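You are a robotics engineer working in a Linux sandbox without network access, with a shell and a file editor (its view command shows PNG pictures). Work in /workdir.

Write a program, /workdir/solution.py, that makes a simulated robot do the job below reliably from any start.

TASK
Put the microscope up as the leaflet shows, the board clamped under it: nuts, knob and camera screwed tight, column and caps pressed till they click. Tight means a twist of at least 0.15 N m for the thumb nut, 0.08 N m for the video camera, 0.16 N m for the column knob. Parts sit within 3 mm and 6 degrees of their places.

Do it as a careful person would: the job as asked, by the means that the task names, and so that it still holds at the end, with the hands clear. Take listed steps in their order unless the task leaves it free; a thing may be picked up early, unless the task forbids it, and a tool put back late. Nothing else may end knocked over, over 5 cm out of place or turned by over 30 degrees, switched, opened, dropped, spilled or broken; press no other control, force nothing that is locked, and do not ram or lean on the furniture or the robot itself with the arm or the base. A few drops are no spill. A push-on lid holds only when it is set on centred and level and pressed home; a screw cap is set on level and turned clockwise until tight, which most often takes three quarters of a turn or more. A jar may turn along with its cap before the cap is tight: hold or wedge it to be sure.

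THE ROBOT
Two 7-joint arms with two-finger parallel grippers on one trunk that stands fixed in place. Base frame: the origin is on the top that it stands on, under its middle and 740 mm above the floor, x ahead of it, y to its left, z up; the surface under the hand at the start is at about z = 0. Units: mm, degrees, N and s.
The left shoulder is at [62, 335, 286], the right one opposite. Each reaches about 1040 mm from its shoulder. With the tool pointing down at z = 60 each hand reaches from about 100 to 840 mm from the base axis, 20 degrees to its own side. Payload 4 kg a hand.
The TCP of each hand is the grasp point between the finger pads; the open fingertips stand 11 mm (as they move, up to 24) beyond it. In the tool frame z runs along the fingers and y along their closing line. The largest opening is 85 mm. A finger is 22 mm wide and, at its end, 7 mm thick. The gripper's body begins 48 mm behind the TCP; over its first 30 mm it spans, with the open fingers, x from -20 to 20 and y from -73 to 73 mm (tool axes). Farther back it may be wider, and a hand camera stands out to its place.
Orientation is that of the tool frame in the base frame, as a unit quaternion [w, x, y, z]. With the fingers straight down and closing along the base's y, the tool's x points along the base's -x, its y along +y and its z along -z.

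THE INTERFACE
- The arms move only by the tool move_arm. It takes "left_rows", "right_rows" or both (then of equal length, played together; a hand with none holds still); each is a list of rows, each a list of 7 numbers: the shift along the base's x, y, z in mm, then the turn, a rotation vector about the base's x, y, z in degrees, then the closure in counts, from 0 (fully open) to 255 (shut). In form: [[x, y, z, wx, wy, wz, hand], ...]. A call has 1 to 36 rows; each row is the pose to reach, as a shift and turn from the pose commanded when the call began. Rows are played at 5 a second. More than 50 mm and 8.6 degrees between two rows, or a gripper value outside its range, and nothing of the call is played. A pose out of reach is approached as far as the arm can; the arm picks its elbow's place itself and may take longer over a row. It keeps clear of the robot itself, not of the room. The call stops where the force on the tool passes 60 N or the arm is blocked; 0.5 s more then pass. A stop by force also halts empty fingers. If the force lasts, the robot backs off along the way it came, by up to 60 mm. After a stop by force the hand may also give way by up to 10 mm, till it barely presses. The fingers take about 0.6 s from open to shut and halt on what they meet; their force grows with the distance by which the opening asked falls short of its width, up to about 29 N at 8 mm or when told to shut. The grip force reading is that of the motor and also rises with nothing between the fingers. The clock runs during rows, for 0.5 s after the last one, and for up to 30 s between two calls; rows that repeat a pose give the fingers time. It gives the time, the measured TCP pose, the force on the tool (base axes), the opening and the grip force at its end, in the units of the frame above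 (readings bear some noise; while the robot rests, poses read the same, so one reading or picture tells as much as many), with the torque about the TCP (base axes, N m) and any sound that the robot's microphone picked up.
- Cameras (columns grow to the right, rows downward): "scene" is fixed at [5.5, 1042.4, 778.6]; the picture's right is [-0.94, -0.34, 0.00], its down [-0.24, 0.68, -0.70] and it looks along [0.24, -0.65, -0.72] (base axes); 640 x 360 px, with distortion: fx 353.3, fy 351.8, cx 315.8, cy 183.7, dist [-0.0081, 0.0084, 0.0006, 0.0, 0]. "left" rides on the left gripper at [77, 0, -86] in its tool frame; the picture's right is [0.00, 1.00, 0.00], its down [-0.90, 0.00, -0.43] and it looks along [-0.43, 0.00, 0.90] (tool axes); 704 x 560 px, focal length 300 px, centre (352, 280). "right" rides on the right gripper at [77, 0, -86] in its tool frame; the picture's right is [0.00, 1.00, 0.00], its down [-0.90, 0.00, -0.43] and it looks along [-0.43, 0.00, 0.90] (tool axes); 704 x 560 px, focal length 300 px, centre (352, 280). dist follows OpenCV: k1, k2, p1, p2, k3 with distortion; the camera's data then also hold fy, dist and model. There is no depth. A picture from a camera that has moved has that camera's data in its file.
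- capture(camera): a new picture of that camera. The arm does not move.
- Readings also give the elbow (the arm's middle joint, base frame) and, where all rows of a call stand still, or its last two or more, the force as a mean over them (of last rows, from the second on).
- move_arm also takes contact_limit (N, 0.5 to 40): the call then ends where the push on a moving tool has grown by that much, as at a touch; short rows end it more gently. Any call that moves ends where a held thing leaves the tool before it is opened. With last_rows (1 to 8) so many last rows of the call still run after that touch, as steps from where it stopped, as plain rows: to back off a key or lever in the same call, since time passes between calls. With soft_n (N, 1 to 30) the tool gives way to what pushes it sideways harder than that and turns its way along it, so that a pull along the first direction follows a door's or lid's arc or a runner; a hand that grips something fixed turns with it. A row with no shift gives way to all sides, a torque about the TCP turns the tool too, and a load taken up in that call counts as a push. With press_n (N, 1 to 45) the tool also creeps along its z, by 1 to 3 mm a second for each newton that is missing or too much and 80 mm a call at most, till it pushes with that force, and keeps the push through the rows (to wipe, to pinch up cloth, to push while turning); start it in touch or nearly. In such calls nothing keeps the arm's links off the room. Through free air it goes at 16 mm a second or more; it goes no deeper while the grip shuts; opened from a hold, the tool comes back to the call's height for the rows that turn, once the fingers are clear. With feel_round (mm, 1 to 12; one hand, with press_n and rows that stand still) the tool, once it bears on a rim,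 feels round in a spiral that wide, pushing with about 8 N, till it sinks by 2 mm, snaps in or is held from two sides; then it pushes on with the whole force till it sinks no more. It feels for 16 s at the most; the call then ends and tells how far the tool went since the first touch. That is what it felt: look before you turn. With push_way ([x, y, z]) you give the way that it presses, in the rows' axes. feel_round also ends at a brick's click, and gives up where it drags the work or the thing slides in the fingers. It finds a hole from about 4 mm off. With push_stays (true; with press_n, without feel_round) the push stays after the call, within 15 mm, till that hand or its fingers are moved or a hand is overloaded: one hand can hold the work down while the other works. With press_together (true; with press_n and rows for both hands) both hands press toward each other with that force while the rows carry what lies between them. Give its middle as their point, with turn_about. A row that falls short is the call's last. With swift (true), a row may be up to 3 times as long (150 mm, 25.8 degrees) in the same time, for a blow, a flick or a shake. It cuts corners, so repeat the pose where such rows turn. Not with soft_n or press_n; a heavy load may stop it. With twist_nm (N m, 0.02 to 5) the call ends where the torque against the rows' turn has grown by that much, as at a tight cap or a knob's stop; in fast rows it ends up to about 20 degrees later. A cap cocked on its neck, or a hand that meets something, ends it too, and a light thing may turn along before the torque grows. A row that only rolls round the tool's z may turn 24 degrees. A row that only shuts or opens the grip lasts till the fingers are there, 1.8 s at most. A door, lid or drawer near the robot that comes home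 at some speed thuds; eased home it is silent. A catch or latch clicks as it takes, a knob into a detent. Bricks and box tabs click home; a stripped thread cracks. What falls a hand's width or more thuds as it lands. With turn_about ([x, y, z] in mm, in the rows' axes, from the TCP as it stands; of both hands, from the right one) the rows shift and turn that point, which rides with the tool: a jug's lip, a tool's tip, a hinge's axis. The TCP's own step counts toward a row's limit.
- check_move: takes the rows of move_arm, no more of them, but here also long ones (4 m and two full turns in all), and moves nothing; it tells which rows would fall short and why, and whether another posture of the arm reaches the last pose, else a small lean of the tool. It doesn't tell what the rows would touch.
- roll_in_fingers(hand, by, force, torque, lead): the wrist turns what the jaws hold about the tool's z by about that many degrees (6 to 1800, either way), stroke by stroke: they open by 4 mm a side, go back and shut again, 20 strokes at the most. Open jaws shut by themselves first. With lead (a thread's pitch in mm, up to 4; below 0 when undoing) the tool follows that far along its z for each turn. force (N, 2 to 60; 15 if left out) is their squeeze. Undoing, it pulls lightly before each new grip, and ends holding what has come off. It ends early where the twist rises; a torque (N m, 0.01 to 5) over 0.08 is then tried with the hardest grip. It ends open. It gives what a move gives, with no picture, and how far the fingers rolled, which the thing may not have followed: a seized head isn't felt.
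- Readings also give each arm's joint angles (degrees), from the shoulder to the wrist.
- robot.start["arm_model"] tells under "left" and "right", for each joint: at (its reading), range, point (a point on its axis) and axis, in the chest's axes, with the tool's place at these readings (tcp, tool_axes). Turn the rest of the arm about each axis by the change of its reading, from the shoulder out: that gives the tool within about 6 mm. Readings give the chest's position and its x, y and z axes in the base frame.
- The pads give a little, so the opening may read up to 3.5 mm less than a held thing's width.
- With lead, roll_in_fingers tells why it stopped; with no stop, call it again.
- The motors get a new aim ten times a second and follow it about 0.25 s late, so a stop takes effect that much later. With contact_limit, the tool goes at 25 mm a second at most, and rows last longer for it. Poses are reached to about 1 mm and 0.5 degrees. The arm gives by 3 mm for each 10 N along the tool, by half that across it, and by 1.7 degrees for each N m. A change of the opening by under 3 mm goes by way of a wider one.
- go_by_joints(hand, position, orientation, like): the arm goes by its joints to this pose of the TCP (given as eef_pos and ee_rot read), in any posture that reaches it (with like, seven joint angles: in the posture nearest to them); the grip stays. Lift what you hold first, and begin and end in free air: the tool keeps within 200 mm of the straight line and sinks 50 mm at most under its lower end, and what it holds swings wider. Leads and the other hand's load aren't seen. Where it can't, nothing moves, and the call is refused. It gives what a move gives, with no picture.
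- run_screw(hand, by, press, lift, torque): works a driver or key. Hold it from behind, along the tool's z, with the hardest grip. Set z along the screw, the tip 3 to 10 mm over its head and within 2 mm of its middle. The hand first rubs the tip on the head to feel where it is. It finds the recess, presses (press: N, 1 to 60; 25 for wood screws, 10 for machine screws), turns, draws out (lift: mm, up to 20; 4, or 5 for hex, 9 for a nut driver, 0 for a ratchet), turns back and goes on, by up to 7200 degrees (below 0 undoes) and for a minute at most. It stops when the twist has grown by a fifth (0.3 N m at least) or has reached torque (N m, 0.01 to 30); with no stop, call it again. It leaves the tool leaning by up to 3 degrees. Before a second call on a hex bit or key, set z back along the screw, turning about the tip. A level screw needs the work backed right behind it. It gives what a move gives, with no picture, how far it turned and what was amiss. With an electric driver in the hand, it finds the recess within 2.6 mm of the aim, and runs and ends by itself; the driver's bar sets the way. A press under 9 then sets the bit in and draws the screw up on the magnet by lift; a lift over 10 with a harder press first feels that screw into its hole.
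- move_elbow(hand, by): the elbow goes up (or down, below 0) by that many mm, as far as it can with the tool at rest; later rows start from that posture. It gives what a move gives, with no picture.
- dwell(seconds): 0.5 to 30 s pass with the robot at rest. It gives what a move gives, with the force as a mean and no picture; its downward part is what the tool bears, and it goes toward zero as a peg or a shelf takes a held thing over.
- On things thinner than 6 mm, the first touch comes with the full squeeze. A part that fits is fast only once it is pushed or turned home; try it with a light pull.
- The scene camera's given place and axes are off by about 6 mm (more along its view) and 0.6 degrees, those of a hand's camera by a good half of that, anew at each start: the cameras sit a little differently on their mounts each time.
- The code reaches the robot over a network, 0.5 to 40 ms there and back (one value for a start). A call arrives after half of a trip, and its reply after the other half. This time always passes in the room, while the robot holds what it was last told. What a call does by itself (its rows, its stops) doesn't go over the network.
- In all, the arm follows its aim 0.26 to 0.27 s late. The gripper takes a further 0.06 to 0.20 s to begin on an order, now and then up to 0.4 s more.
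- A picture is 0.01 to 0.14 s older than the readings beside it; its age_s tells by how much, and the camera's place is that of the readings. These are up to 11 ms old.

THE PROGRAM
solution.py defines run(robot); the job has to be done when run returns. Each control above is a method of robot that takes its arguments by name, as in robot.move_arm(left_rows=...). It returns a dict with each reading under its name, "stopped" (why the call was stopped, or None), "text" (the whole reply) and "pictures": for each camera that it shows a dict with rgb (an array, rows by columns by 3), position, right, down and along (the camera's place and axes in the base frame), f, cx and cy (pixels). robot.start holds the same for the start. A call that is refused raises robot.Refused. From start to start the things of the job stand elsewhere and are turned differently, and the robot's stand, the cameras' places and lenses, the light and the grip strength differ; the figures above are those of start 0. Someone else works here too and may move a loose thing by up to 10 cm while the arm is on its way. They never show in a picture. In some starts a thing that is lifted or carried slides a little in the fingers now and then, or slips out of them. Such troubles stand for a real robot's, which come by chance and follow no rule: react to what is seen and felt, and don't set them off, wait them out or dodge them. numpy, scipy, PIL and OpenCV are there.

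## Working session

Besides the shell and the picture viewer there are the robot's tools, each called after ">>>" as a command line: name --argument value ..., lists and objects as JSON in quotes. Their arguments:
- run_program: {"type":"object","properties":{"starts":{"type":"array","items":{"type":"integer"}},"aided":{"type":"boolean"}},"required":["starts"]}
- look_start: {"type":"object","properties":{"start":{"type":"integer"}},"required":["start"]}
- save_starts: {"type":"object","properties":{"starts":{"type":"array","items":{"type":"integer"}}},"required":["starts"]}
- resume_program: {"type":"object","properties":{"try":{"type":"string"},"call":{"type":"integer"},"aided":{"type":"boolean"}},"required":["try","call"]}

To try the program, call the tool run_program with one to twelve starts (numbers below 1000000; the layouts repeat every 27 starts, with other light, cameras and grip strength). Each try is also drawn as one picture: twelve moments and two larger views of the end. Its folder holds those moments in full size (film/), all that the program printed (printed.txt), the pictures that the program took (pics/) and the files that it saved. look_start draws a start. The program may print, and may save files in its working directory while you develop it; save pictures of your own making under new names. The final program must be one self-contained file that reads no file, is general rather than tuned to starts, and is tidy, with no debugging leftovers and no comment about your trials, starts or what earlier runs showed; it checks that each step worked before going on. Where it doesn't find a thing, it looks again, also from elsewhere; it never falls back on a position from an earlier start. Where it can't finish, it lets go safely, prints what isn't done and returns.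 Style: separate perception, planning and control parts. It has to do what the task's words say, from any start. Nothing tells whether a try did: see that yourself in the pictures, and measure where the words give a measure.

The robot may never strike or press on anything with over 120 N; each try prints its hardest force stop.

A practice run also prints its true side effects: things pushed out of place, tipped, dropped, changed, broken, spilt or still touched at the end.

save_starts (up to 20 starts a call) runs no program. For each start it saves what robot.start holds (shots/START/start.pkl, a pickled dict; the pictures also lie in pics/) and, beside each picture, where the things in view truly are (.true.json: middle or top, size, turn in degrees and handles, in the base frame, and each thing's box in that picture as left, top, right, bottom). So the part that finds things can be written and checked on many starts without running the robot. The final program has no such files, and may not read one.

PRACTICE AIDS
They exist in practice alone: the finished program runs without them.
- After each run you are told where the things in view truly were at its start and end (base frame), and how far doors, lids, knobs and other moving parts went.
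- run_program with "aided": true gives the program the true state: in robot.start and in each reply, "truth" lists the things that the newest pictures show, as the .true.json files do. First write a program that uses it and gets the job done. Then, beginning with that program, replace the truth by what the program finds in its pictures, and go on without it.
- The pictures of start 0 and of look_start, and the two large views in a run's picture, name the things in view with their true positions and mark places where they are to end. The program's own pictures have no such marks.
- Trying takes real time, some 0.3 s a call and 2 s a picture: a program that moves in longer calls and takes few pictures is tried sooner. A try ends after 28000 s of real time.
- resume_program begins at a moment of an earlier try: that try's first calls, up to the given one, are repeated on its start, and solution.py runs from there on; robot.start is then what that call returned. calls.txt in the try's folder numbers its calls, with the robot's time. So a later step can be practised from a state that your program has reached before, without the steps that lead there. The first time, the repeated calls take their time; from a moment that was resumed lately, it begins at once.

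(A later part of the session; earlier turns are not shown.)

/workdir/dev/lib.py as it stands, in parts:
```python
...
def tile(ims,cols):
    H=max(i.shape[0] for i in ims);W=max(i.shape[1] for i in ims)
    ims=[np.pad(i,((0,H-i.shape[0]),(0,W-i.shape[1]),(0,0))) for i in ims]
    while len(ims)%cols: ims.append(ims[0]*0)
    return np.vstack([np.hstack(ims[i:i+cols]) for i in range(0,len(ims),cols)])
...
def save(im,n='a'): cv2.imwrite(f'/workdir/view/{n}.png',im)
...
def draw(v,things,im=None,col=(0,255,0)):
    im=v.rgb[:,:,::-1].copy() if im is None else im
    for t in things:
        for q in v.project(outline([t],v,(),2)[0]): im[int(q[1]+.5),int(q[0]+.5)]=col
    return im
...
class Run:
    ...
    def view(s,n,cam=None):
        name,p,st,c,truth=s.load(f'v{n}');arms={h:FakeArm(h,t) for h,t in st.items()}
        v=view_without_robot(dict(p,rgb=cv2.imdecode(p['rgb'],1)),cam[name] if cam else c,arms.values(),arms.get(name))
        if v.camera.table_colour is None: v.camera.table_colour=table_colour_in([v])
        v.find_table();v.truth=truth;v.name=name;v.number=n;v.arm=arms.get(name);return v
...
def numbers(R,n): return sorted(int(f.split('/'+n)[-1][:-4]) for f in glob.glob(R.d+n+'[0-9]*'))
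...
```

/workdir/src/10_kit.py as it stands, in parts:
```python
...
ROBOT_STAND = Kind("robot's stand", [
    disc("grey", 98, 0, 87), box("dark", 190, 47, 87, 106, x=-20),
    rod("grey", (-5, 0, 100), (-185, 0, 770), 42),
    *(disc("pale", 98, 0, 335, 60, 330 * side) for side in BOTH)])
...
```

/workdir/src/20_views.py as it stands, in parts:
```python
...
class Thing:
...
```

>>> run_program --starts '[317,318,319,322,297,298,299,300,227,320]'

```text
start 317: the program ran to its end; ended at 3782 s after 1714 calls; force stops 0; side effects: none; picture: runs/035_start317/film.png
truly, at the start (base frame, mm): microscope foot middle [226.0, 230.0, 20.0], turned 105.0 degrees; stage plate middle [146.0, 422.0, 6.0], turned 86.0 degrees; logic board middle [174.0, 569.0, 15.0], turned -78.0 degrees; board clamp middle [303.0, 660.0, 5.0], turned -55.0 degrees; column spacer middle [395.0, 645.0, 12.0], turned -23.0 degrees; board clamp middle [383.0, 348.0, 5.0], turned -155.0 degrees; column spacer middle [278.0, 558.0, 12.0], turned 60.0 degrees; ring light middle [173.0, 21.0, 12.0], turned -61.0 degrees; lens arm middle [161.0, -110.0, 15.0], turned 81.0 degrees; zoom lens middle [320.0, -154.0, 38.0], turned 26.0 degrees; screen bracket middle [387.0, 50.0, 10.0], turned -93.0 degrees; small screen middle [468.0, -82.0, 55.0], turned -85.0 degrees; side lamp middle [597.0, -72.0, 9.0], turned -122.0 degrees; side lamp middle [449.0, 258.0, 8.0], turned -166.0 degrees; thumb nut middle [305.0, 415.0, 7.0], turned -70.0 degrees; dimmer cap middle [238.0, 432.0, 8.0], turned -160.0 degrees
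truly, at the end (base frame, mm): microscope foot middle [226.0, 230.0, 20.0], turned 105.0 degrees; stage plate middle [241.0, 233.0, 20.0], turned -75.0 degrees; logic board middle [241.0, 233.0, 25.0], turned 104.0 degrees; board clamp middle [231.0, 271.0, 27.0], turned 105.0 degrees; column spacer middle [173.0, 216.0, 56.0], turned -76.0 degrees; ring light middle [214.0, 226.0, 79.0], turned 104.0 degrees; lens arm middle [211.0, 226.0, 106.0], turned 104.0 degrees; zoom lens middle [241.0, 234.0, 111.0], turned 13.0 degrees; screen bracket middle [161.0, 264.0, 155.0], turned 104.0 degrees; small screen middle [103.0, 385.0, 48.0], turned -58.0 degrees; side lamp middle [258.0, 167.0, 51.0], turned -75.0 degrees; side lamp middle [223.0, 301.0, 51.0], turned 105.0 degrees; thumb nut middle [230.0, 275.0, 38.0], turned 18.0 degrees; dimmer cap middle [263.0, 314.0, 22.0], turned -148.0 degrees; column middle [173.0, 216.0, 95.0], turned -76.0 degrees; video camera middle [242.0, 234.0, 165.0], turned -136.0 degrees
== screen call 1714 t 3782 cpu 465 END t 3782 cpu 465 mb 363

start 318: the program ran to its end; ended at 2284 s after 1192 calls; force stops 0; side effects: none; picture: runs/035_start318/film.png
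truly, at the start (base frame, mm): microscope foot middle [264.0, -166.0, 20.0], turned -68.0 degrees; stage plate middle [66.0, -62.0, 6.0], turned 43.0 degrees; logic board middle [104.0, 87.0, 15.0], turned -42.0 degrees; board clamp middle [34.0, -158.0, 5.0], turned 159.0 degrees; column spacer middle [215.0, 91.0, 12.0], turned -67.0 degrees; board clamp middle [251.0, 269.0, 5.0], turned -91.0 degrees; column spacer middle [1.0, 193.0, 12.0], turned 92.0 degrees; ring light middle [428.0, -20.0, 12.0], turned -157.0 degrees; lens arm middle [676.0, -403.0, 15.0], turned 137.0 degrees; zoom lens middle [555.0, -419.0, 38.0], turned 105.0 degrees; screen bracket middle [626.0, -335.0, 10.0], turned -135.0 degrees; small screen middle [698.0, -236.0, 55.0], turned -45.0 degrees; side lamp middle [776.0, -189.0, 8.0], turned -81.0 degrees; side lamp middle [360.0, -411.0, 8.0], turned -92.0 degrees; thumb nut middle [121.0, 168.0, 7.0], turned 18.0 degrees; dimmer cap middle [-13.0, 104.0, 8.0], turned -160.0 degrees
truly, at the end (base frame, mm): microscope foot middle [264.0, -163.0, 20.0], turned -67.0 degrees; stage plate middle [251.0, -168.0, 20.0], turned 112.0 degrees; logic board middle [250.0, -168.0, 25.0], turned -68.0 degrees; board clamp middle [265.0, -204.0, 27.0], turned -67.0 degrees; column spacer middle [315.0, -142.0, 56.0], turned -67.0 degrees; board clamp middle [236.0, -133.0, 27.0], turned 112.0 degrees; column spacer middle [315.0, -142.0, 134.0], turned 113.0 degrees; ring light middle [276.0, -158.0, 79.0], turned -67.0 degrees; lens arm middle [279.0, -157.0, 106.0], turned -67.0 degrees; zoom lens middle [251.0, -169.0, 111.0], turned -138.0 degrees; screen bracket middle [334.0, -187.0, 155.0], turned -67.0 degrees; small screen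 middle [349.0, -225.0, 195.0], turned -67.0 degrees; side lamp middle [277.0, -233.0, 51.0], turned -67.0 degrees; side lamp middle [224.0, -105.0, 51.0], turned 113.0 degrees; thumb nut middle [234.0, -130.0, 38.0], turned -27.0 degrees; dimmer cap middle [184.0, -118.0, 22.0], turned -170.0 degrees
The microscope is put up. END t 2284 cpu 121 mb 253

start 319: the program ran to its end; ended at 2164 s after 1130 calls; force stops 0; side effects: none; picture: runs/035_start319/film.png
truly, at the start (base frame, mm): microscope foot middle [358.0, -146.0, 20.0], turned -88.0 degrees; stage plate middle [117.0, -24.0, 6.0], turned 91.0 degrees; logic board middle [193.0, 129.0, 15.0], turned -72.0 degrees; board clamp middle [246.0, -154.0, 5.0], turned -113.0 degrees; column spacer middle [519.0, 168.0, 12.0], turned 90.0 degrees; board clamp middle [313.0, 6.0, 5.0], turned -104.0 degrees; column spacer middle [278.0, 169.0, 12.0], turned 42.0 degrees; ring light middle [288.0, -362.0, 12.0], turned -25.0 degrees; lens arm middle [187.0, -552.0, 15.0], turned -101.0 degrees; zoom lens middle [314.0, -580.0, 38.0], turned 138.0 degrees; screen bracket middle [186.0, -218.0, 10.0], turned 75.0 degrees; small screen middle [477.0, -510.0, 55.0], turned -90.0 degrees; side lamp middle [492.0, -93.0, 8.0], turned 14.0 degrees; side lamp middle [663.0, -477.0, 9.0], turned -84.0 degrees; thumb nut middle [235.0, 226.0, 7.0], turned 18.0 degrees; dimmer cap middle [534.0, 97.0, 8.0], turned 141.0 degrees
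truly, at the end (base frame, mm): microscope foot middle [358.0, -146.0, 20.0], turned -90.0 degrees; stage plate middle [343.0, -145.0, 20.0], turned 91.0 degrees; logic board middle [344.0, -145.0, 25.0], turned -89.0 degrees; board clamp middle [344.0, -184.0, 27.0], turned -89.0 degrees; column spacer middle [413.0, -145.0, 134.0], turned 90.0 degrees; board clamp middle [343.0, -107.0, 27.0], turned 91.0 degrees; column spacer middle [413.0, -145.0, 56.0], turned -90.0 degrees; ring light middle [371.0, -145.0, 79.0], turned -90.0 degrees; lens arm middle [374.0, -146.0, 106.0], turned -90.0 degrees; zoom lens middle [343.0, -145.0, 111.0], turned -24.0 degrees; screen bracket middle [414.0, -194.0, 155.0], turned -89.0 degrees; small screen middle [414.0, -235.0, 195.0], turned -89.0 degrees; side lamp middle [343.0, -77.0, 51.0], turned 90.0 degrees; side lamp middle [344.0, -215.0, 51.0], turned -90.0 degrees; thumb nut middle [343.0, -104.0, 38.0], turned -47.0 degrees; dimmer cap middle [302.0, -218.0, 22.0], turned 50.0 degrees
The microscope is put up. END t 2164 cpu 118 mb 266

start 322: the program ran to its end; ended at 1470 s after 792 calls; force stops 0; side effects: none; picture: runs/035_start322/film.png
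truly, at the start (base frame, mm): microscope foot middle [220.0, -41.0, 20.0], turned 6.0 degrees; stage plate middle [140.0, 100.0, 6.0], turned 0.0 degrees; logic board middle [253.0, 159.0, 15.0], turned -111.0 degrees; board clamp middle [357.0, -190.0, 5.0], turned 34.0 degrees; column spacer middle [276.0, 269.0, 12.0], turned -57.0 degrees; board clamp middle [240.0, 401.0, 5.0], turned -20.0 degrees; column spacer middle [431.0, 304.0, 12.0], turned -102.0 degrees; ring light middle [269.0, -210.0, 12.0], turned 14.0 degrees; lens arm middle [235.0, -496.0, 15.0], turned 164.0 degrees; zoom lens middle [189.0, -340.0, 38.0], turned -163.0 degrees; screen bracket middle [403.0, -65.0, 10.0], turned -141.0 degrees; small screen middle [477.0, -410.0, 55.0], turned -90.0 degrees; side lamp middle [348.0, -383.0, 8.0], turned -15.0 degrees; side lamp middle [611.0, -361.0, 9.0], turned -119.0 degrees; thumb nut middle [486.0, 271.0, 7.0], turned 135.0 degrees; thumb nut middle [333.0, 217.0, 7.0], turned -126.0 degrees
truly, at the end (base frame, mm): microscope foot middle [219.0, -33.0, 20.0], turned 10.0 degrees; stage plate middle [223.0, -47.0, 20.0], turned 10.0 degrees; logic board middle [222.0, -47.0, 25.0], turned 10.0 degrees; board clamp middle [261.0, -40.0, 27.0], turned 10.0 degrees; column spacer middle [210.0, 21.0, 56.0], turned -170.0 degrees; board clamp middle [184.0, -54.0, 27.0], turned -170.0 degrees; column spacer middle [210.0, 21.0, 134.0], turned -170.0 degrees; ring light middle [217.0, -21.0, 80.0], turned 10.0 degrees; lens arm middle [216.0, -18.0, 107.0], turned 10.0 degrees; zoom lens middle [189.0, -340.0, 38.0], turned -163.0 degrees; screen bracket middle [258.0, 30.0, 155.0], turned 10.0 degrees; small screen middle [477.0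, -410.0, 55.0], turned -90.0 degrees; side lamp middle [348.0, -383.0, 8.0], turned -15.0 degrees; side lamp middle [611.0, -361.0, 9.0], turned -119.0 degrees; thumb nut middle [263.0, -40.0, 38.0], turned 54.0 degrees; dimmer cap middle [300.0, -76.0, 22.0], turned 30.0 degrees
== column knob call 791 t 1470 cpu 82 END t 1470 cpu 82 mb 268

start 297: the program ran to its end; ended at 3541 s after 1564 calls; force stops 0; side effects: none; picture: runs/035_start297/film.png
truly, at the start (base frame, mm): microscope foot middle [308.0, 325.0, 20.0], turned -88.0 degrees; stage plate middle [462.0, 434.0, 6.0], turned -79.0 degrees; logic board middle [310.0, 616.0, 15.0], turned -103.0 degrees; board clamp middle [106.0, 454.0, 5.0], turned 111.0 degrees; column spacer middle [365.0, 513.0, 12.0], turned -51.0 degrees; board clamp middle [243.0, 482.0, 5.0], turned -58.0 degrees; column spacer middle [152.0, 667.0, 12.0], turned 135.0 degrees; ring light middle [285.0, 141.0, 12.0], turned 22.0 degrees; lens arm middle [154.0, -110.0, 15.0], turned -70.0 degrees; zoom lens middle [178.0, 191.0, 38.0], turned -157.0 degrees; screen bracket middle [406.0, 66.0, 10.0], turned -96.0 degrees; small screen middle [472.0, -19.0, 55.0], turned -90.0 degrees; side lamp middle [246.0, 0.0, 8.0], turned 6.0 degrees; side lamp middle [548.0, 32.0, 8.0], turned 25.0 degrees; thumb nut middle [236.0, 783.0, 7.0], turned -12.0 degrees; dimmer cap middle [153.0, 279.0, 8.0], turned 154.0 degrees
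truly, at the end (base frame, mm): microscope foot middle [309.0, 326.0, 20.0], turned -87.0 degrees; stage plate middle [293.0, 326.0, 20.0], turned 93.0 degrees; logic board middle [293.0, 325.0, 25.0], turned -87.0 degrees; board clamp middle [295.0, 288.0, 27.0], turned -87.0 degrees; column spacer middle [364.0, 329.0, 56.0], turned -88.0 degrees; board clamp middle [291.0, 365.0, 27.0], turned 92.0 degrees; column spacer middle [364.0, 329.0, 134.0], turned 92.0 degrees; ring light middle [321.0, 328.0, 80.0], turned -88.0 degrees; lens arm middle [324.0, 328.0, 106.0], turned -88.0 degrees; zoom lens middle [294.0, 327.0, 111.0], turned -83.0 degrees; screen bracket middle [365.0, 280.0, 155.0], turned -88.0 degrees; small screen middle [366.0, 239.0, 195.0], turned 92.0 degrees; side lamp middle [302.0, 236.0, 22.0], turned -62.0 degrees; side lamp middle [297.0, 257.0, 51.0], turned -87.0 degrees; thumb nut middle [296.0, 284.0, 38.0], turned -77.0 degrees; dimmer cap middle [256.0, 251.0, 22.0], turned -145.0 degrees
== left side lamp call 1563 t 3541 cpu 7 END t 3541 cpu 783 mb 348

start 298: the program ran to its end; ended at 2196 s after 1118 calls; force stops 0; side effects: none; picture: runs/035_start298/film.png
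truly, at the start (base frame, mm): microscope foot middle [300.0, 671.0, 20.0], turned 180.0 degrees; stage plate middle [250.0, 920.0, 6.0], turned -90.0 degrees; logic board middle [194.0, 1051.0, 15.0], turned -98.0 degrees; board clamp middle [310.0, 1147.0, 5.0], turned 37.0 degrees; column spacer middle [142.0, 690.0, 12.0], turned 73.0 degrees; board clamp middle [87.0, 926.0, 5.0], turned -6.0 degrees; column spacer middle [324.0, 1019.0, 12.0], turned 168.0 degrees; ring light middle [65.0, 549.0, 12.0], turned -44.0 degrees; lens arm middle [612.0, 439.0, 15.0], turned 114.0 degrees; zoom lens middle [250.0, 398.0, 38.0], turned 156.0 degrees; screen bracket middle [371.0, 462.0, 10.0], turned -58.0 degrees; small screen middle [477.0, 390.0, 55.0], turned -90.0 degrees; side lamp middle [335.0, 320.0, 8.0], turned -169.0 degrees; side lamp middle [454.0, 709.0, 8.0], turned 123.0 degrees; thumb nut middle [358.0, 1154.0, 7.0], turned -167.0 degrees; dimmer cap middle [404.0, 778.0, 8.0], turned -46.0 degrees
truly, at the end (base frame, mm): microscope foot middle [296.0, 668.0, 20.0], turned 179.0 degrees; stage plate middle [297.0, 682.0, 20.0], turned 179.0 degrees; logic board middle [296.0, 683.0, 25.0], turned 179.0 degrees; column spacer middle [295.0, 612.0, 56.0], turned -1.0 degrees; board clamp middle [258.0, 683.0, 27.0], turned 179.0 degrees; column spacer middle [295.0, 613.0, 134.0], turned 179.0 degrees; ring light middle [296.0, 655.0, 80.0], turned 179.0 degrees; lens arm middle [296.0, 652.0, 106.0], turned 179.0 degrees; zoom lens middle [296.0, 683.0, 111.0], turned 174.0 degrees; screen bracket middle [246.0, 613.0, 155.0], turned 179.0 degrees; small screen middle [206.0, 614.0, 195.0], turned 179.0 degrees; side lamp middle [227.0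, 684.0, 51.0], turned 179.0 degrees; side lamp middle [365.0, 682.0, 51.0], turned -1.0 degrees; thumb nut middle [338.0, 682.0, 38.0], turned -83.0 degrees; dimmer cap middle [225.0, 725.0, 22.0], turned 2.0 degrees; thumb nut middle [254.0, 683.0, 38.0], turned 124.0 degrees
The microscope is put up. END t 2196 cpu 146 mb 293

start 299: the program ran to its end; ended at 2700 s after 1369 calls; force stops 0; side effects: none; picture: runs/035_start299/film.png
truly, at the start (base frame, mm): microscope foot middle [266.0, -186.0, 20.0], turned -92.0 degrees; stage plate middle [263.0, 34.0, 6.0], turned -92.0 degrees; logic board middle [222.0, 163.0, 15.0], turned -90.0 degrees; board clamp middle [102.0, 7.0, 5.0], turned -34.0 degrees; column spacer middle [477.0, 214.0, 12.0], turned 135.0 degrees; board clamp middle [77.0, 57.0, 5.0], turned -83.0 degrees; column spacer middle [555.0, 102.0, 12.0], turned 132.0 degrees; ring light middle [207.0, -364.0, 12.0], turned 116.0 degrees; lens arm middle [380.0, -425.0, 15.0], turned -150.0 degrees; screen bracket middle [412.0, -137.0, 10.0], turned -96.0 degrees; small screen middle [477.0, -510.0, 55.0], turned -90.0 degrees; side lamp middle [194.0, -512.0, 9.0], turned 60.0 degrees; side lamp middle [482.0, -90.0, 8.0], turned 63.0 degrees; thumb nut middle [391.0, 142.0, 7.0], turned 76.0 degrees; thumb nut middle [440.0, 279.0, 7.0], turned -113.0 degrees; dimmer cap middle [478.0, -228.0, 8.0], turned 41.0 degrees
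truly, at the end (base frame, mm): microscope foot middle [266.0, -186.0, 20.0], turned -92.0 degrees; stage plate middle [252.0, -186.0, 20.0], turned -91.0 degrees; logic board middle [252.0, -186.0, 25.0], turned -91.0 degrees; board clamp middle [250.0, -224.0, 27.0], turned -92.0 degrees; column spacer middle [321.0, -188.0, 56.0], turned -91.0 degrees; board clamp middle [253.0, -147.0, 27.0], turned 88.0 degrees; column spacer middle [321.0, -188.0, 134.0], turned -91.0 degrees; ring light middle [278.0, -187.0, 80.0], turned -91.0 degrees; lens arm middle [282.0, -187.0, 106.0], turned -91.0 degrees; zoom lens middle [251.0, -187.0, 111.0], turned 161.0 degrees; screen bracket middle [320.0, -237.0, 155.0], turned -91.0 degrees; small screen middle [318.0, -278.0, 195.0], turned -91.0 degrees; side lamp middle [249.0, -255.0, 51.0], turned -92.0 degrees; side lamp middle [253.0, -117.0, 51.0], turned 88.0 degrees; thumb nut middle [250.0, -228.0, 38.0], turned 10.0 degrees; dimmer cap middle [211.0, -113.0, 22.0], turned -144.0 degrees
The microscope is put up. END t 2700 cpu 289 mb 319

start 300: the program ran to its end; ended at 2193 s after 1112 calls; force stops 0; side effects: none; picture: runs/035_start300/film.png
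truly, at the start (base frame, mm): microscope foot middle [310.0, -137.0, 20.0], turned -50.0 degrees; stage plate middle [157.0, -26.0, 6.0], turned -60.0 degrees; logic board middle [38.0, 105.0, 15.0], turned -20.0 degrees; board clamp middle [241.0, 23.0, 5.0], turned -41.0 degrees; column spacer middle [120.0, -156.0, 12.0], turned -157.0 degrees; board clamp middle [309.0, 65.0, 5.0], turned 119.0 degrees; column spacer middle [7.0, -97.0, 12.0], turned -105.0 degrees; ring light middle [404.0, -285.0, 12.0], turned 127.0 degrees; lens arm middle [520.0, -352.0, 15.0], turned -39.0 degrees; zoom lens middle [430.0, -452.0, 38.0], turned 82.0 degrees; screen bracket middle [566.0, -228.0, 10.0], turned -45.0 degrees; small screen middle [705.0, -257.0, 55.0], turned -47.0 degrees; side lamp middle [496.0, -65.0, 8.0], turned 152.0 degrees; side lamp middle [472.0, -135.0, 8.0], turned 25.0 degrees; thumb nut middle [381.0, -19.0, 7.0], turned 69.0 degrees; dimmer cap middle [84.0, 242.0, 8.0], turned -50.0 degrees
truly, at the end (base frame, mm): microscope foot middle [309.0, -135.0, 20.0], turned -49.0 degrees; stage plate middle [298.0, -145.0, 20.0], turned -49.0 degrees; logic board middle [298.0, -145.0, 25.0], turned -49.0 degrees; board clamp middle [324.0, -174.0, 27.0], turned -48.0 degrees; column spacer middle [351.0, -99.0, 56.0], turned 130.0 degrees; board clamp middle [273.0, -116.0, 27.0], turned 131.0 degrees; column spacer middle [351.0, -100.0, 134.0], turned -50.0 degrees; ring light middle [318.0, -127.0, 79.0], turned -50.0 degrees; lens arm middle [321.0, -125.0, 106.0], turned -50.0 degrees; zoom lens middle [297.0, -144.0, 111.0], turned 26.0 degrees; screen bracket middle [383.0, -137.0, 155.0], turned -50.0 degrees; small screen middle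 [408.0, -168.0, 195.0], turned -49.0 degrees; side lamp middle [253.0, -93.0, 51.0], turned 131.0 degrees; side lamp middle [343.0, -198.0, 51.0], turned -49.0 degrees; thumb nut middle [325.0, -177.0, 38.0], turned 23.0 degrees; dimmer cap middle [219.0, -118.0, 22.0], turned 1.0 degrees
The microscope is put up. END t 2194 cpu 107 mb 245

start 227: the program ran to its end; ended at 3180 s after 1460 calls; force stops 0; side effects: none; picture: runs/035_start227/film.png
truly, at the start (base frame, mm): microscope foot middle [285.0, -80.0, 20.0], turned -90.0 degrees; stage plate middle [360.0, 405.0, 6.0], turned -89.0 degrees; logic board middle [348.0, 295.0, 15.0], turned -92.0 degrees; board clamp middle [475.0, -133.0, 5.0], turned 89.0 degrees; column spacer middle [535.0, 230.0, 12.0], turned -44.0 degrees; board clamp middle [398.0, 2.0, 5.0], turned -167.0 degrees; column spacer middle [453.0, -15.0, 12.0], turned 74.0 degrees; ring light middle [54.0, -151.0, 12.0], turned -140.0 degrees; lens arm middle [205.0, -395.0, 15.0], turned 98.0 degrees; zoom lens middle [249.0, -492.0, 38.0], turned 171.0 degrees; screen bracket middle [390.0, -334.0, 10.0], turned -88.0 degrees; small screen middle [474.0, -408.0, 55.0], turned -89.0 degrees; side lamp middle [402.0, -140.0, 8.0], turned 69.0 degrees; side lamp middle [190.0, -228.0, 8.0], turned 87.0 degrees; thumb nut middle [319.0, 223.0, 7.0], turned 79.0 degrees; dimmer cap middle [157.0, -175.0, 8.0], turned 133.0 degrees
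truly, at the end (base frame, mm): microscope foot middle [285.0, -80.0, 20.0], turned -90.0 degrees; stage plate middle [271.0, -81.0, 20.0], turned 90.0 degrees; logic board middle [271.0, -81.0, 25.0], turned -89.0 degrees; board clamp middle [271.0, -41.0, 27.0], turned 90.0 degrees; column spacer middle [340.0, -80.0, 56.0], turned 91.0 degrees; column spacer middle [340.0, -80.0, 134.0], turned 91.0 degrees; ring light middle [297.0, -81.0, 80.0], turned -89.0 degrees; lens arm middle [300.0, -81.0, 106.0], turned -89.0 degrees; zoom lens middle [270.0, -81.0, 111.0], turned -127.0 degrees; screen bracket middle [340.0, -129.0, 155.0], turned -89.0 degrees; small screen middle [318.0, -300.0, 55.0], turned -180.0 degrees; side lamp middle [468.0, -259.0, 9.0], turned -89.0 degrees; side lamp middle [395.0, 161.0, 8.0], turned 0.0 degrees; thumb nut middle [270.0, -38.0, 38.0], turned 53.0 degrees; dimmer cap middle [228.0, -152.0, 22.0], turned 105.0 degrees; thumb nut middle [270.0, -122.0, 38.0], turned 149.0 degrees
== right side lamp call 1460 t 3180 cpu END t 3180 cpu 603 mb 431

start 320: the program ran to its end; ended at 2183 s after 1132 calls; force stops 0; side effects: scope screen is still touched; picture: runs/035_start320/film.png
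truly, at the start (base frame, mm): microscope foot middle [251.0, 432.0, 20.0], turned -169.0 degrees; stage plate middle [179.0, 608.0, 6.0], turned 79.0 degrees; logic board middle [270.0, 702.0, 15.0], turned -95.0 degrees; board clamp middle [249.0, 904.0, 5.0], turned -166.0 degrees; column spacer middle [167.0, 747.0, 12.0], turned 159.0 degrees; board clamp middle [353.0, 899.0, 5.0], turned -119.0 degrees; column spacer middle [53.0, 797.0, 12.0], turned -74.0 degrees; ring light middle [180.0, 280.0, 12.0], turned -92.0 degrees; lens arm middle [250.0, 192.0, 15.0], turned -90.0 degrees; zoom lens middle [231.0, 124.0, 38.0], turned 176.0 degrees; screen bracket middle [337.0, 226.0, 10.0], turned -88.0 degrees; small screen middle [416.0, 152.0, 55.0], turned -93.0 degrees; side lamp middle [431.0, 503.0, 8.0], turned 50.0 degrees; thumb nut middle [388.0, 605.0, 7.0], turned -74.0 degrees; dimmer cap middle [3.0, 638.0, 8.0], turned -167.0 degrees; thumb nut middle [282.0, 801.0, 7.0], turned -20.0 degrees
truly, at the end (base frame, mm): microscope foot middle [251.0, 431.0, 20.0], turned -170.0 degrees; stage plate middle [248.0, 446.0, 20.0], turned 11.0 degrees; logic board middle [248.0, 446.0, 25.0], turned -169.0 degrees; board clamp middle [211.0, 438.0, 27.0], turned -169.0 degrees; column spacer middle [261.0, 377.0, 56.0], turned 11.0 degrees; board clamp middle [286.0, 454.0, 27.0], turned 11.0 degrees; column spacer middle [261.0, 377.0, 134.0], turned -169.0 degrees; ring light middle [253.0, 419.0, 79.0], turned -169.0 degrees; lens arm middle [254.0, 416.0, 106.0], turned -169.0 degrees; zoom lens middle [249.0, 447.0, 111.0], turned -107.0 degrees; screen bracket middle [213.0, 368.0, 155.0], turned -169.0 degrees; small screen middle [177.0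, 361.0, 202.0], turned -169.0 degrees; side lamp middle [180.0, 434.0, 51.0], turned -170.0 degrees; side lamp middle [316.0, 459.0, 51.0], turned 10.0 degrees; thumb nut middle [207.0, 438.0, 38.0], turned -105.0 degrees; dimmer cap middle [170.0, 474.0, 22.0], turned -177.0 degrees
The microscope is put up. END t 2183 cpu 156 mb 285
```

```bash
cd /workdir; ./tr 035; ./sm 035_start320 "== screen call"; ./lg 035_start320 1100 1132 150
```

```text
start227: right side lamp: the side lamp doesn't come free|right side lamp: the part is neither to be seen nor to be felt where it was|
start297: right side lamp: the part isn't to be seen in its place|right side lamp: the part doesn't go into its place|left side lamp: no hand can bring the part to its place|screen: the part lies differently than it was seen|screen: the screen doesn't come free|2 left side lamp: no hand can bring the part to its place|
start298: column: the left arm has no clear way|zoom lens: the part lies differently than it was seen|screen: the screen doesn't come free|
start299: lower spacer: the column spacer slipped out of the fingers|lower spacer: the part doesn't go into its place|
start300: 
start317: lens arm: the lens arm slipped out of the fingers|screen: the part doesn't sit in its place|screen: the part isn't to be seen in its place|5 screen: no hand can bring the part to its place|
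start318: 
start319: left thumb nut: the fingers didn't get hold of the part|left thumb nut: the part lies differently than it was seen|left side lamp: the fingers didn't get hold of the part|
start320: 
start322: 7 column knob: the column knob doesn't come free|
== screen call 1100 t 2102 cpu 153
 PLAN screen left cost 1.5 w 14 z [0 0 -100] tip [0 0 56] from [416.6 152.3 60.8] 1s
 again v92 screen True marks 0.79 0.78 0.79 delta [0.4 0.1 0.5 0.4 -0.3 0.6]
 held v93 screen True marks 0.70 0.66 0.66 0.65 delta [-0.4 -1 0.6 -1.1 0.4 -0.1]
 measure v93 foot True marks 0.53 0.03 delta [0.5 -0.1 0 0 0 -0.1]
 exact screen bracket [0 -0.4 0 0 0 -0.3]
 lowered screen to 7.1 side [8.5 -2.7]
 measure v94 foot True marks 0.54 0.07 delta [-0.7 -0.2 0 0 0 0.1]
 exact screen bracket [0.4 0.1 0 0 0 0]
 sits v94 screen True marks 0.76 0.76 0.76 0.78 0.52 delta [0.1 0.1 0 0.4 -0.9 -0.4]
screen: done
The microscope is put up.
END t 2183 cpu 156 mb 285
 #1101 2105 l 1x[0 0 0 0 0 0 0] -> [314.7 522.1 101.8] F [0 -0.5 1] Tz 0.01 op 85.3 g0 q3 4 
 #1102 2110 l J -> [415.8 150.7 157.7] F [-0.3 0 0.3] Tz 0.01 op 85.3 g0 q3 2 
 again v92 screen True marks 0.79 0.78 0.79 delta [0.4 0.1 0.5 0.4 -0.3 0.6]
 #1104 2112 l 1x[0 0 0 0 0 0 165] -> [415.8 150.9 157.7] F [-0.9 0.8 -0.1] Tz -0.01 op 30.6 g0 q3 2 
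 #1105 2113 l 1x[0 1.8 -7.7 -0.3 -0.4 0.6 165] -> [416 153 150.1] F [0.1 0 -0.1] Tz -0.01 op 30.6 g0 q3 2 
 #1106 2116 l 15x[0.2 -0.6 -58.1 0.2 -0.1 0.2 165] conta=3.5 -> [416.4 152.4 92] F [-0.7 0.9 -0.7] Tz 0.01 op 30.6 g0 q3 2 
 #1107 2117 l 1x[-0.1 0 0 -0.1 0.2 -0.2 165] -> [416.2 152.4 92.1] F [-0.1 -0.5 0.2] Tz -0.02 op 30.6 g0 q3 2 
 #1108 2118 l 4x[0.1 0 -4.1 0.1 -0.2 0.2 165] conta=3.5 -> [416.3 152.2 87.4] F [0.2 0.6 -0.2] Tz -0.01 op 30.6 g0 q3 2 
 #1109 2119 l 1x[0 0 0 0 0 0 255] -> [416.1 152.1 87.4] F [-1.2 0.5 0.5] Tz 0.00 op 13.9 g27 q3 2 
 #1110 2123 l 15x[0 0 57 0 0 0 255] conta=9.0 -> [416.2 151.9 144.7] F [0.5 -0.5 -1.9] Tz 0.00 op 13.9 g27 q3 3 
 #1111 2126 r J secon=3.0 -> [-44.8 -621.3 452] F [0.4 -0.3 0.7] Tz -0.02 op 28.0 g0 q3 0 
 #1112 2128 l J -> [416.5 151 190.2] F [0.1 0.1 -1.8] Tz 0.01 op 13.9 g27 q3 1 
 #1113 2134 l J -> [175.1 359.4 287.5] F [-0.5 -0.1 -1.8] Tz -0.06 op 13.9 g27 q3 0 
 held v93 screen True marks 0.70 0.66 0.66 0.65 delta [-0.4 -1 0.6 -1.1 0.4 -0.1]
 measure v93 foot True marks 0.53 0.03 delta [0.5 -0.1 0 0 0 -0.1]
 exact screen bracket [0 -0.4 0 0 0 -0.3]
 #1115 2136 l 2x[-0.8 2.3 -22.6 -1.2 0.2 -0.5 255] -> [174.3 361.3 264.9] F [0.3 -0.4 -0.6] Tz -0.01 op 13.9 g27 q3 2 
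 #1116 2137 l 4x[0 0.4 -15 -0.2 0 0 255] conta=3.5 -> [174.4 361.2 264.8] F [0.1 0 -1.6] Tz -0.02 op 13.9 g26 q3 2 TOUCH 
 #1117 2138 l 22x[0 0 -25.9 0 0 0 255] conta=3.5 -> [174.5 361.2 263.7] F [0.4 0.2 -1.7] Tz -0.02 op 13.9 g27 q3 2 TOUCH 
 #1118 2139 l 21x[0 0 -24.8 0 0 0 255] conta=3.5 -> [174.6 361.3 263.3] F [-0.3 0.2 -1.3] Tz 0.01 op 13.9 g27 q3 2 TOUCH 
 #1119 2145 l 6x[0 0 0 0 0 0 255] press=8.0 feel_=4 -> [185.1 364.3 245.2] F [-0.4 1 1] Tz 0.06 op 13.9 g27 q3 3 it sank and bears again, or is held f
 #1120 2147 l 6x[0 0 0 0 0 0 255] press=1.0 -> [185 364.3 245.4] F [0.5 0.6 0.8] Tz 0.01 op 13.9 g27 q3 3 
 #1121 2148 l 6x[0 0 -6.5 0 0 0 255] conta=3.5 -> [185.1 364.3 245.3] F [0.1 0.8 1] Tz 0.00 op 13.9 g27 q3 3 TOUCH 
 #1122 2165 l 6x[0 0 0 0 0 0 255] press=8.0 feel_=4 -> [182.4 359.1 235.4] F [1.4 7.2 3.4] Tz 0.26 op 13.9 g26 q3 0 
 #1123 2167 l 6x[0 0 0 0 0 0 255] press=1.0 -> [182.7 358.9 236] F [1.5 8 0.4] Tz 0.26 op 13.9 g27 q3 0 
 #1124 2168 l 17x[0 0 -20.1 0 0 0 255] conta=3.5 -> [182.7 359.3 235.8] F [-0.5 1.3 1.9] Tz 0.03 op 13.9 g27 q3 0 TOUCH 
 #1125 2170 l 6x[0 0 0 0 0 0 255] press=8.0 -> [182.6 359.1 235.3] F [-3.5 1.2 5.7] Tz 0.06 op 13.9 g27 q3 0 
 #1126 2172 l 6x[0 0 0 0 0 0 255] press=1.0 -> [182.8 359 236] F [-0.8 3.2 0.2] Tz 0.14 op 13.9 g27 q3 0 
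 lowered screen to 7.1 side [8.5 -2.7]
 #1127 2173 l 6x[0 0 0 0 0 0 255] press=1.0 -> [182.6 359.5 236] F [-0.5 1.6 -0.5] Tz 0.08 op 13.9 g27 q3 0 
 #1128 2174 l 1x[0 0 0 0 0 0 165] -> [183.1 358.8 235.1] F [-0.1 0.5 0.1] Tz 0.02 op 30.4 g0 q3 0 
 #1129 2177 l 9x[6.8 0.5 69.7 0 0 0 165] -> [189.4 360 305.7] F [-1.3 1.1 -0.3] Tz 0.01 op 30.4 g0 q3 0 
 measure v94 foot True marks 0.54 0.07 delta [-0.7 -0.2 0 0 0 0.1]
 exact screen bracket [0.4 0.1 0 0 0 0]
 sits v94 screen True marks 0.76 0.76 0.76 0.78 0.52 delta [0.1 0.1 0 0.4 -0.9 -0.4]
screen: done
 #1131 2180 l J -> [169 528.2 385] F [1 0 -0.1] Tz 0.02 op 30.4 g0 q3 1 
 #1132 2183 l J -> [-45.1 621.9 452.1] F [0.6 0.6 0.3] Tz 0.02 op 30.4 g0 q3 15 
The microscope is put up.
END t 2183 cpu 156 mb 285
```

```bash
cd /workdir && ./ctx 035_start322 "come free" 17 3 150; echo; ./ctx 035_start298 "come free" 7 0 130;  ./sm 035_start298 "come free"; echo; ./ctx 035_start297 "come free" 7 0 130; echo; ./ctx 035_start227 "come free" 7 0 130; ./sm 035_start227 "come free" | head -12;  grep -h "lowered" runs/03[3-5]*/log.txt | sed 's/ side .*//' | awk '$NF>2.5||$NF<-3' | sed 's/ *lowered //' | sort | tr '\n' ';'
```

```text
 #678 1277 r 1x[0.2 0.6 -0.1 0.1 -0.3 0 255] -> [214.2 16.2 210.6] F [-0.1 0.5 0.3] Tz 0.01 op 31.2 g26 q3 -2 
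 #679 1277 r 1x[0 -0.5 0.1 0.1 0.2 -0.1 255] -> [214.2 14.8 210.4] F [0 -0.5 0.3] Tz -0.03 op 31.2 g26 q3 -2 
 #680 1279 r 9x[0 0 -10.7 0 0 0 255] conta=3.5 -> [214.6 15.7 205.8] F [0.6 -0.3 0.3] Tz 0.00 op 31.2 g26 q3 -2 TOUCH 
 #681 1280 r 6x[0.1 0 -6.1 0 0 0 255] conta=3.5 -> [214.6 15.7 205.8] F [-0.1 -0.4 0] Tz -0.04 op 31.2 g26 q3 -2 TOUCH 
 #682 1297 r 6x[0 0 0 0 0 0 255] press=8.0 feel_=4 -> [214 18.7 204.9] F [7.9 -7.8 8.2] Tz 0.00 op 31.2 g26 q3 -3 
 #683 1299 r 6x[0 0 0 0 0 0 255] press=1.0 -> [213.9 20.3 204.7] F [7.1 -3.3 2.8] Tz 0.00 op 31.2 g26 q3 -4 
 lowered column knob to 1.5 side [-0.3 4.9]
 #684 1303 r 17x[3.5 -11.2 0 -0.2 0.2 -140 255] twist=0.28800000000000003 press=4.0 -> [214 16.7 204.6] F [3 11.1 3.1] Tz 0.05 op 31.2 g26 q3 21 
 #685 1305 r 6x[0 0 0 0 0 0 255] press=1.0 -> [214.2 16.2 205.2] F [2 9.4 1.3] Tz 0.04 op 31.2 g26 q3 21 
 #686 1307 r 7x[0 0 4 0 0 0 255] conta=4.5 -> [214.2 14.3 206.3] F [5.4 9.4 -3.4] Tz -0.01 op 31.2 g26 q3 21 
 #687 1308 r 2x[0 1.9 -1.1 -0.3 -0.1 0.1 255] -> [214.2 15.3 205.6] F [3.4 7.6 -3.6] Tz -0.03 op 31.2 g26 q3 21 
 #688 1309 r 11x[0 0 42.1 0 0 0 255] conta=9.0 -> [212.9 14.8 206.5] F [-1.5 6.7 -4.5] Tz -0.01 op 31.2 g26 q3 21 TOUCH 
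 #689 1310 r 11x[1.3 0.5 41.2 0.3 0.1 -0.1 255] conta=9.0 -> [212.9 14.8 206.7] F [-0.1 5.9 -4.4] Tz -0.04 op 31.2 g26 q3 20 TOUCH 
 #690 1311 r 11x[1.3 0.5 41 1.1 0.1 0.1 255] conta=9.0 -> [212.5 15.3 206.5] F [0.7 5.5 -5.4] Tz 0.03 op 31.2 g26 q3 20 TOUCH 
 #691 1312 r 1x[1.7 0 -0.9 1.1 0.1 0.1 255] conta=7.0 -> [212.6 15 206.3] F [-0.8 5.8 -3.4] Tz 0.04 op 31.2 g25 q3 20 
 #692 1314 r 1x[0 0 0 0 0 0 132] -> [212.7 15.1 206.5] F [0 0.9 -0.9] Tz 0.01 op 41.1 g0 q3 20 
 #693 1316 r 9x[1.6 -6.4 69.7 0 0 0 132] -> [215.5 6.7 276.8] F [0.5 0.6 -0.4] Tz 0.02 op 41.1 g0 q3 20 
column knob: the column knob doesn't come free
== column knob call 693 t 1316 cpu 80
 PLAN column knob right cost 1.5 w 32 z [0 0 -100] tip [0 0 8] from [212.2 16.7 190.5] 0s
 #694 1318 r 1x[0 0 0 0 0 0 0] -> [215.7 6.5 276.3] F [-0.3 -0.4 0.1] Tz 0.01 op 85.2 g0 q3 20 

 #1081 2113 l 4x[-0.5 0.3 -3.6 0.2 -0.1 -0.2 165] conta=3.5 -> [475.7 390 70.2] F [0.3 0.2 0.2] Tz 0.02 op 30.7 g0 q3 2 
 #1082 2114 l 1x[0 0 0 0 0 0 255] -> [476.6 390 70.4] F [1.4 -0.2 0.7] Tz -0.02 op 13.9 g33 q3 2 
 #1083 2118 l 15x[0 0 57 0 0 0 255] conta=9.0 -> [475 390.9 126.8] F [-0.3 0.3 -1.7] Tz 0.00 op 13.9 g34 q3 3 
 #1084 2122 r J secon=3.0 -> [-230.5 -436.9 451.6] F [-0.6 -0.2 0.4] Tz 0.02 op 85.4 g0 q3 10 
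 #1085 2125 l 15x[1.8 -0.6 -56.3 -0.1 -0.2 0.1 255] conta=7.0 -> [476.9 389.7 70.9] F [-0.5 -0.3 -1.6] Tz 0.01 op 13.9 g34 q3 3 
 #1086 2127 l 1x[0 0 0 0 0 0 183] -> [476.9 389.7 71.1] F [0.3 0 0] Tz 0.03 op 24.5 g0 q3 3 
 #1087 2129 l 9x[1 -0.4 70 0 0 0 183] -> [478.8 389.4 140.8] F [-0.6 0.3 0.3] Tz 0.02 op 24.5 g0 q3 4 
screen: the screen doesn't come free
screen: the screen doesn't come free
== screen call 1087 t 2129 cpu 144
 PLAN screen left cost 1.0 w 14 z [0 0 -100] tip [0 0 38] from [476.7 389.4 61.3] 1s
 again v101 screen True marks 0.75 0.77 0.77 delta [-0.7 2.6 -0.4 2 -0.1 0]
 held v102 screen True marks 0.69 0.68 0.77 0.66 delta [1.4 0.1 -1.6 0.1 -1.8 0.1]
 measure v102 foot True marks 0.52 0.00 delta [-0.4 -0.1 0 0 0 -0.2]
 exact screen bracket [0 0 0 0 0 -0]
 lowered screen to -3.8 side [-0.5 0.6]
 measure v103 foot True marks 0.55 0.08 0.01 delta [-0.3 -0.4 0 0 0 0.1]
 exact screen bracket [0 0 0 0 0 0]
 sits v103 screen True marks 0.78 0.78 0.78 0.78 0.83 delta [-0.1 0.1 0 0.8 1.1 -0.1]
screen: done
The microscope is put up.
END t 2196 cpu 146 mb 293

 #1338 2736 l 4x[0.5 0.1 -3.8 0.3 -0.1 -0.2 165] conta=3.5 -> [470.1 -8.5 70] F [-1.3 -0.1 0.1] Tz -0.01 op 30.0 g0 q3 -2 
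 #1339 2737 l 1x[0 0 0 0 0 0 255] -> [470.4 -8.6 70.3] F [0.7 0 -0.6] Tz 0.04 op 14.0 g22 q3 -2 
 #1340 2741 l 15x[0 0 56.8 0 0 0 255] conta=9.0 -> [470.9 -9.3 127.7] F [-0.4 0.1 -2.2] Tz 0.04 op 14.0 g22 q3 -2 
 #1341 2744 r J secon=3.0 -> [-44.6 -621.6 451.7] F [-0.7 -0.3 0.5] Tz 0.03 op 28.2 g0 q3 25 
 #1342 2748 l 15x[-0.5 0.6 -57.2 0 -0.2 0 255] conta=7.0 -> [469.5 -8.1 70.5] F [0.7 -0.1 -0.8] Tz -0.03 op 14.0 g21 q3 -2 
 #1343 2749 l 1x[0 0 0 0 0 0 183] -> [469.5 -8 70.3] F [-0.1 0 -0.2] Tz 0.00 op 24.4 g0 q3 -2 
 #1344 2751 l 9x[-0.7 -1.1 70 0 0 0 183] -> [469 -9.9 140] F [-0.5 -0.4 -0.3] Tz 0.00 op 24.4 g0 q3 -2 
screen: the screen doesn't come free

 #1056 1928 l 4x[0.5 0 -4.1 -0.4 0.2 0 171] conta=3.5 -> [472.8 -236 50.8] F [0.7 0.2 -0.6] Tz 0.02 op 28.2 g0 q3 0 
 #1057 1930 l 1x[0 0 0 0 0 0 255] -> [473 -235.2 50.2] F [-0.2 2.2 0.5] Tz -0.05 op 12.0 g35 q3 0 
 #1058 1933 l 15x[0 0 58 0 0 0 255] conta=9.0 -> [470.1 -234.4 108.5] F [-0.2 -0.3 -2.4] Tz 0.03 op 12.5 g35 q3 0 
 #1059 1937 r J secon=3.0 -> [-44.5 -621.5 451.9] F [0.2 0.9 -0.5] Tz 0.04 op 56.1 g0 q3 28 
 #1060 1940 l 15x[2.9 -0.8 -58.2 0 0 0 255] conta=7.0 -> [474 -235.6 63.9] F [0.3 0.5 0.4] Tz 0.00 op 12.0 g35 q3 0 TOUCH 
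 #1061 1941 l 1x[0 0 0 0 0 0 189] -> [474.6 -236.3 64.4] F [1.4 0.5 0.1] Tz -0.04 op 22.1 g0 q3 0 
 #1062 1944 l 9x[-0.7 3.4 69.9 0 0 0 189] -> [472.3 -235 134.7] F [0.2 -0.6 0] Tz -0.05 op 22.1 g0 q3 1 
right side lamp: the side lamp doesn't come free
right side lamp: the side lamp doesn't come free
== right side lamp call 1062 t 1944 cpu 166
 PLAN right side lamp VIA [473.5 -298.5 4.6] right cost 12.5 w 12 z [0 0 -100] tip [0 0 19] from [464.1 -236.1 57.4] 20s
 sits v85 side lamp True marks 0.20 0.36 0.36 0.19 0.19 delta [0.4 -0.1 0 -0.8 -2.9 0.2]
 again v85 side lamp True marks delta [0.4 -0.1 0 -0.8 -2.9 0.2]
 held v86 side lamp True marks 0.03 0.40 0.23 0.42 delta [0.5 0 -15.1 0.1 -1.4 0.1]
 held v87 side lamp True marks 0.04 0.34 0.36 0.35 delta [7.7 0 -16.7 0 -15.6 0.1]
 held v88 side lamp True marks 0.31 0.31 0.14 0.31 delta [0.8 0 0.2 0 -1 0.1]
 exact rack [0 0 0 0 0 0]
 lowered side lamp to -4.1 side [-5.5 -1.8]
== right side lamp call 1098 t 2035 cpu 187
 PLAN right side lamp left cost 8.1 w 18 z [-11 28 -95] tip [-24.8 4.2 47.5] from [473.4 -289.6 43.9] 2s
   lowered;   lowered;   lowered;   lowered;   lowered;   lowered;   lowered;   lowered;   lowered;   lowered;   lowered;   lowered;   lowered;   lowered;   lowered;   lowered;   lowered;   lowered;   lowered;   lowered;   lowered;   lowered;   lowered;   lowered;   lowered;   lowered;   lowered;   lowered;   lowered;   lowered;   lowered;   lowered;   lowered;   lowered;   lowered;   lowered;   lowered;   lowered;   lowered;   lowered;   lowered;   lowered;   lowered;   lowered;   lowered;   lowered;   lowered;   lowered;   lowered;   lowered;   lowered;   lowered;   lowered;   lowered;   lowered;   lowered;   lowered;   lowered;   lowered;   lowered;   lowered;   lowered;   lowered;   lowered;   lowered;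   lowered;   lowered;   lowered;   lowered;   lowered;   lowered;   lowered;   lowered;   lowered;   lowered;   lowered;   lowered;   lowered;   lowered;   lowered;   lowered;   lowered;   lowered;board clamp to 3.2;column spacer to 108.7;column spacer to 109.9;column spacer to 111.0;column spacer to 23.3;column spacer to 23.7;column spacer to 50.8;column spacer to 6.6;column spacer to 6.7;column spacer to 7.0;column spacer to 7.1;column spacer to 7.2;column spacer to 7.6;column spacer to 7.8;column spacer to 7.9;column spacer to 71.0;column spacer to 73.0;column spacer to 8.1;column spacer to 8.5;column spacer to 8.5;column spacer to 9.4;column spacer to 9.8;column spacer to 95.3;dimmer cap to 2.6;dimmer cap to 2.9;dimmer cap to 3.1;dimmer cap to 3.3;lens arm to 29.7;lens arm to 55.0;ring light to 71.7;screen to -3.1;screen to -3.8;screen to -4.3;screen to -5.1;screen to -5.4;screen to -5.4;screen to -5.5;screen to -5.6;screen to -5.6;screen to -5.8;screen to -5.9;screen to -6.0;screen to -6.2;screen to -6.3;screen to -6.5;screen to -6.5;screen to -6.5;screen to -6.8;screen to -7.0;screen to -7.2;screen to 7.1;screen to 7.3;screen to 8.9;thumb nut to 3.1;zoom lens to 2.6;
```

```bash
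cd /workdir && python -c "
exec(open('dev/lib.py').read())
R=Run('035_start320');ims=[draw(R.view(n),[Thing(ROBOT_STAND,np.eye(4))]) for n in (93,94)]
R=Run('035_start322');ims+=[R.view(numbers(R,'again')[-7]).rgb[:,:,::-1]]
R=Run('035_start227');ims+=[R.view(numbers(R,'again')[-1]).rgb[:,:,::-1]]
save(cv2.resize(tile(ims,2),None,fx=.85,fy=.85))"
```

```text
(no output)
```

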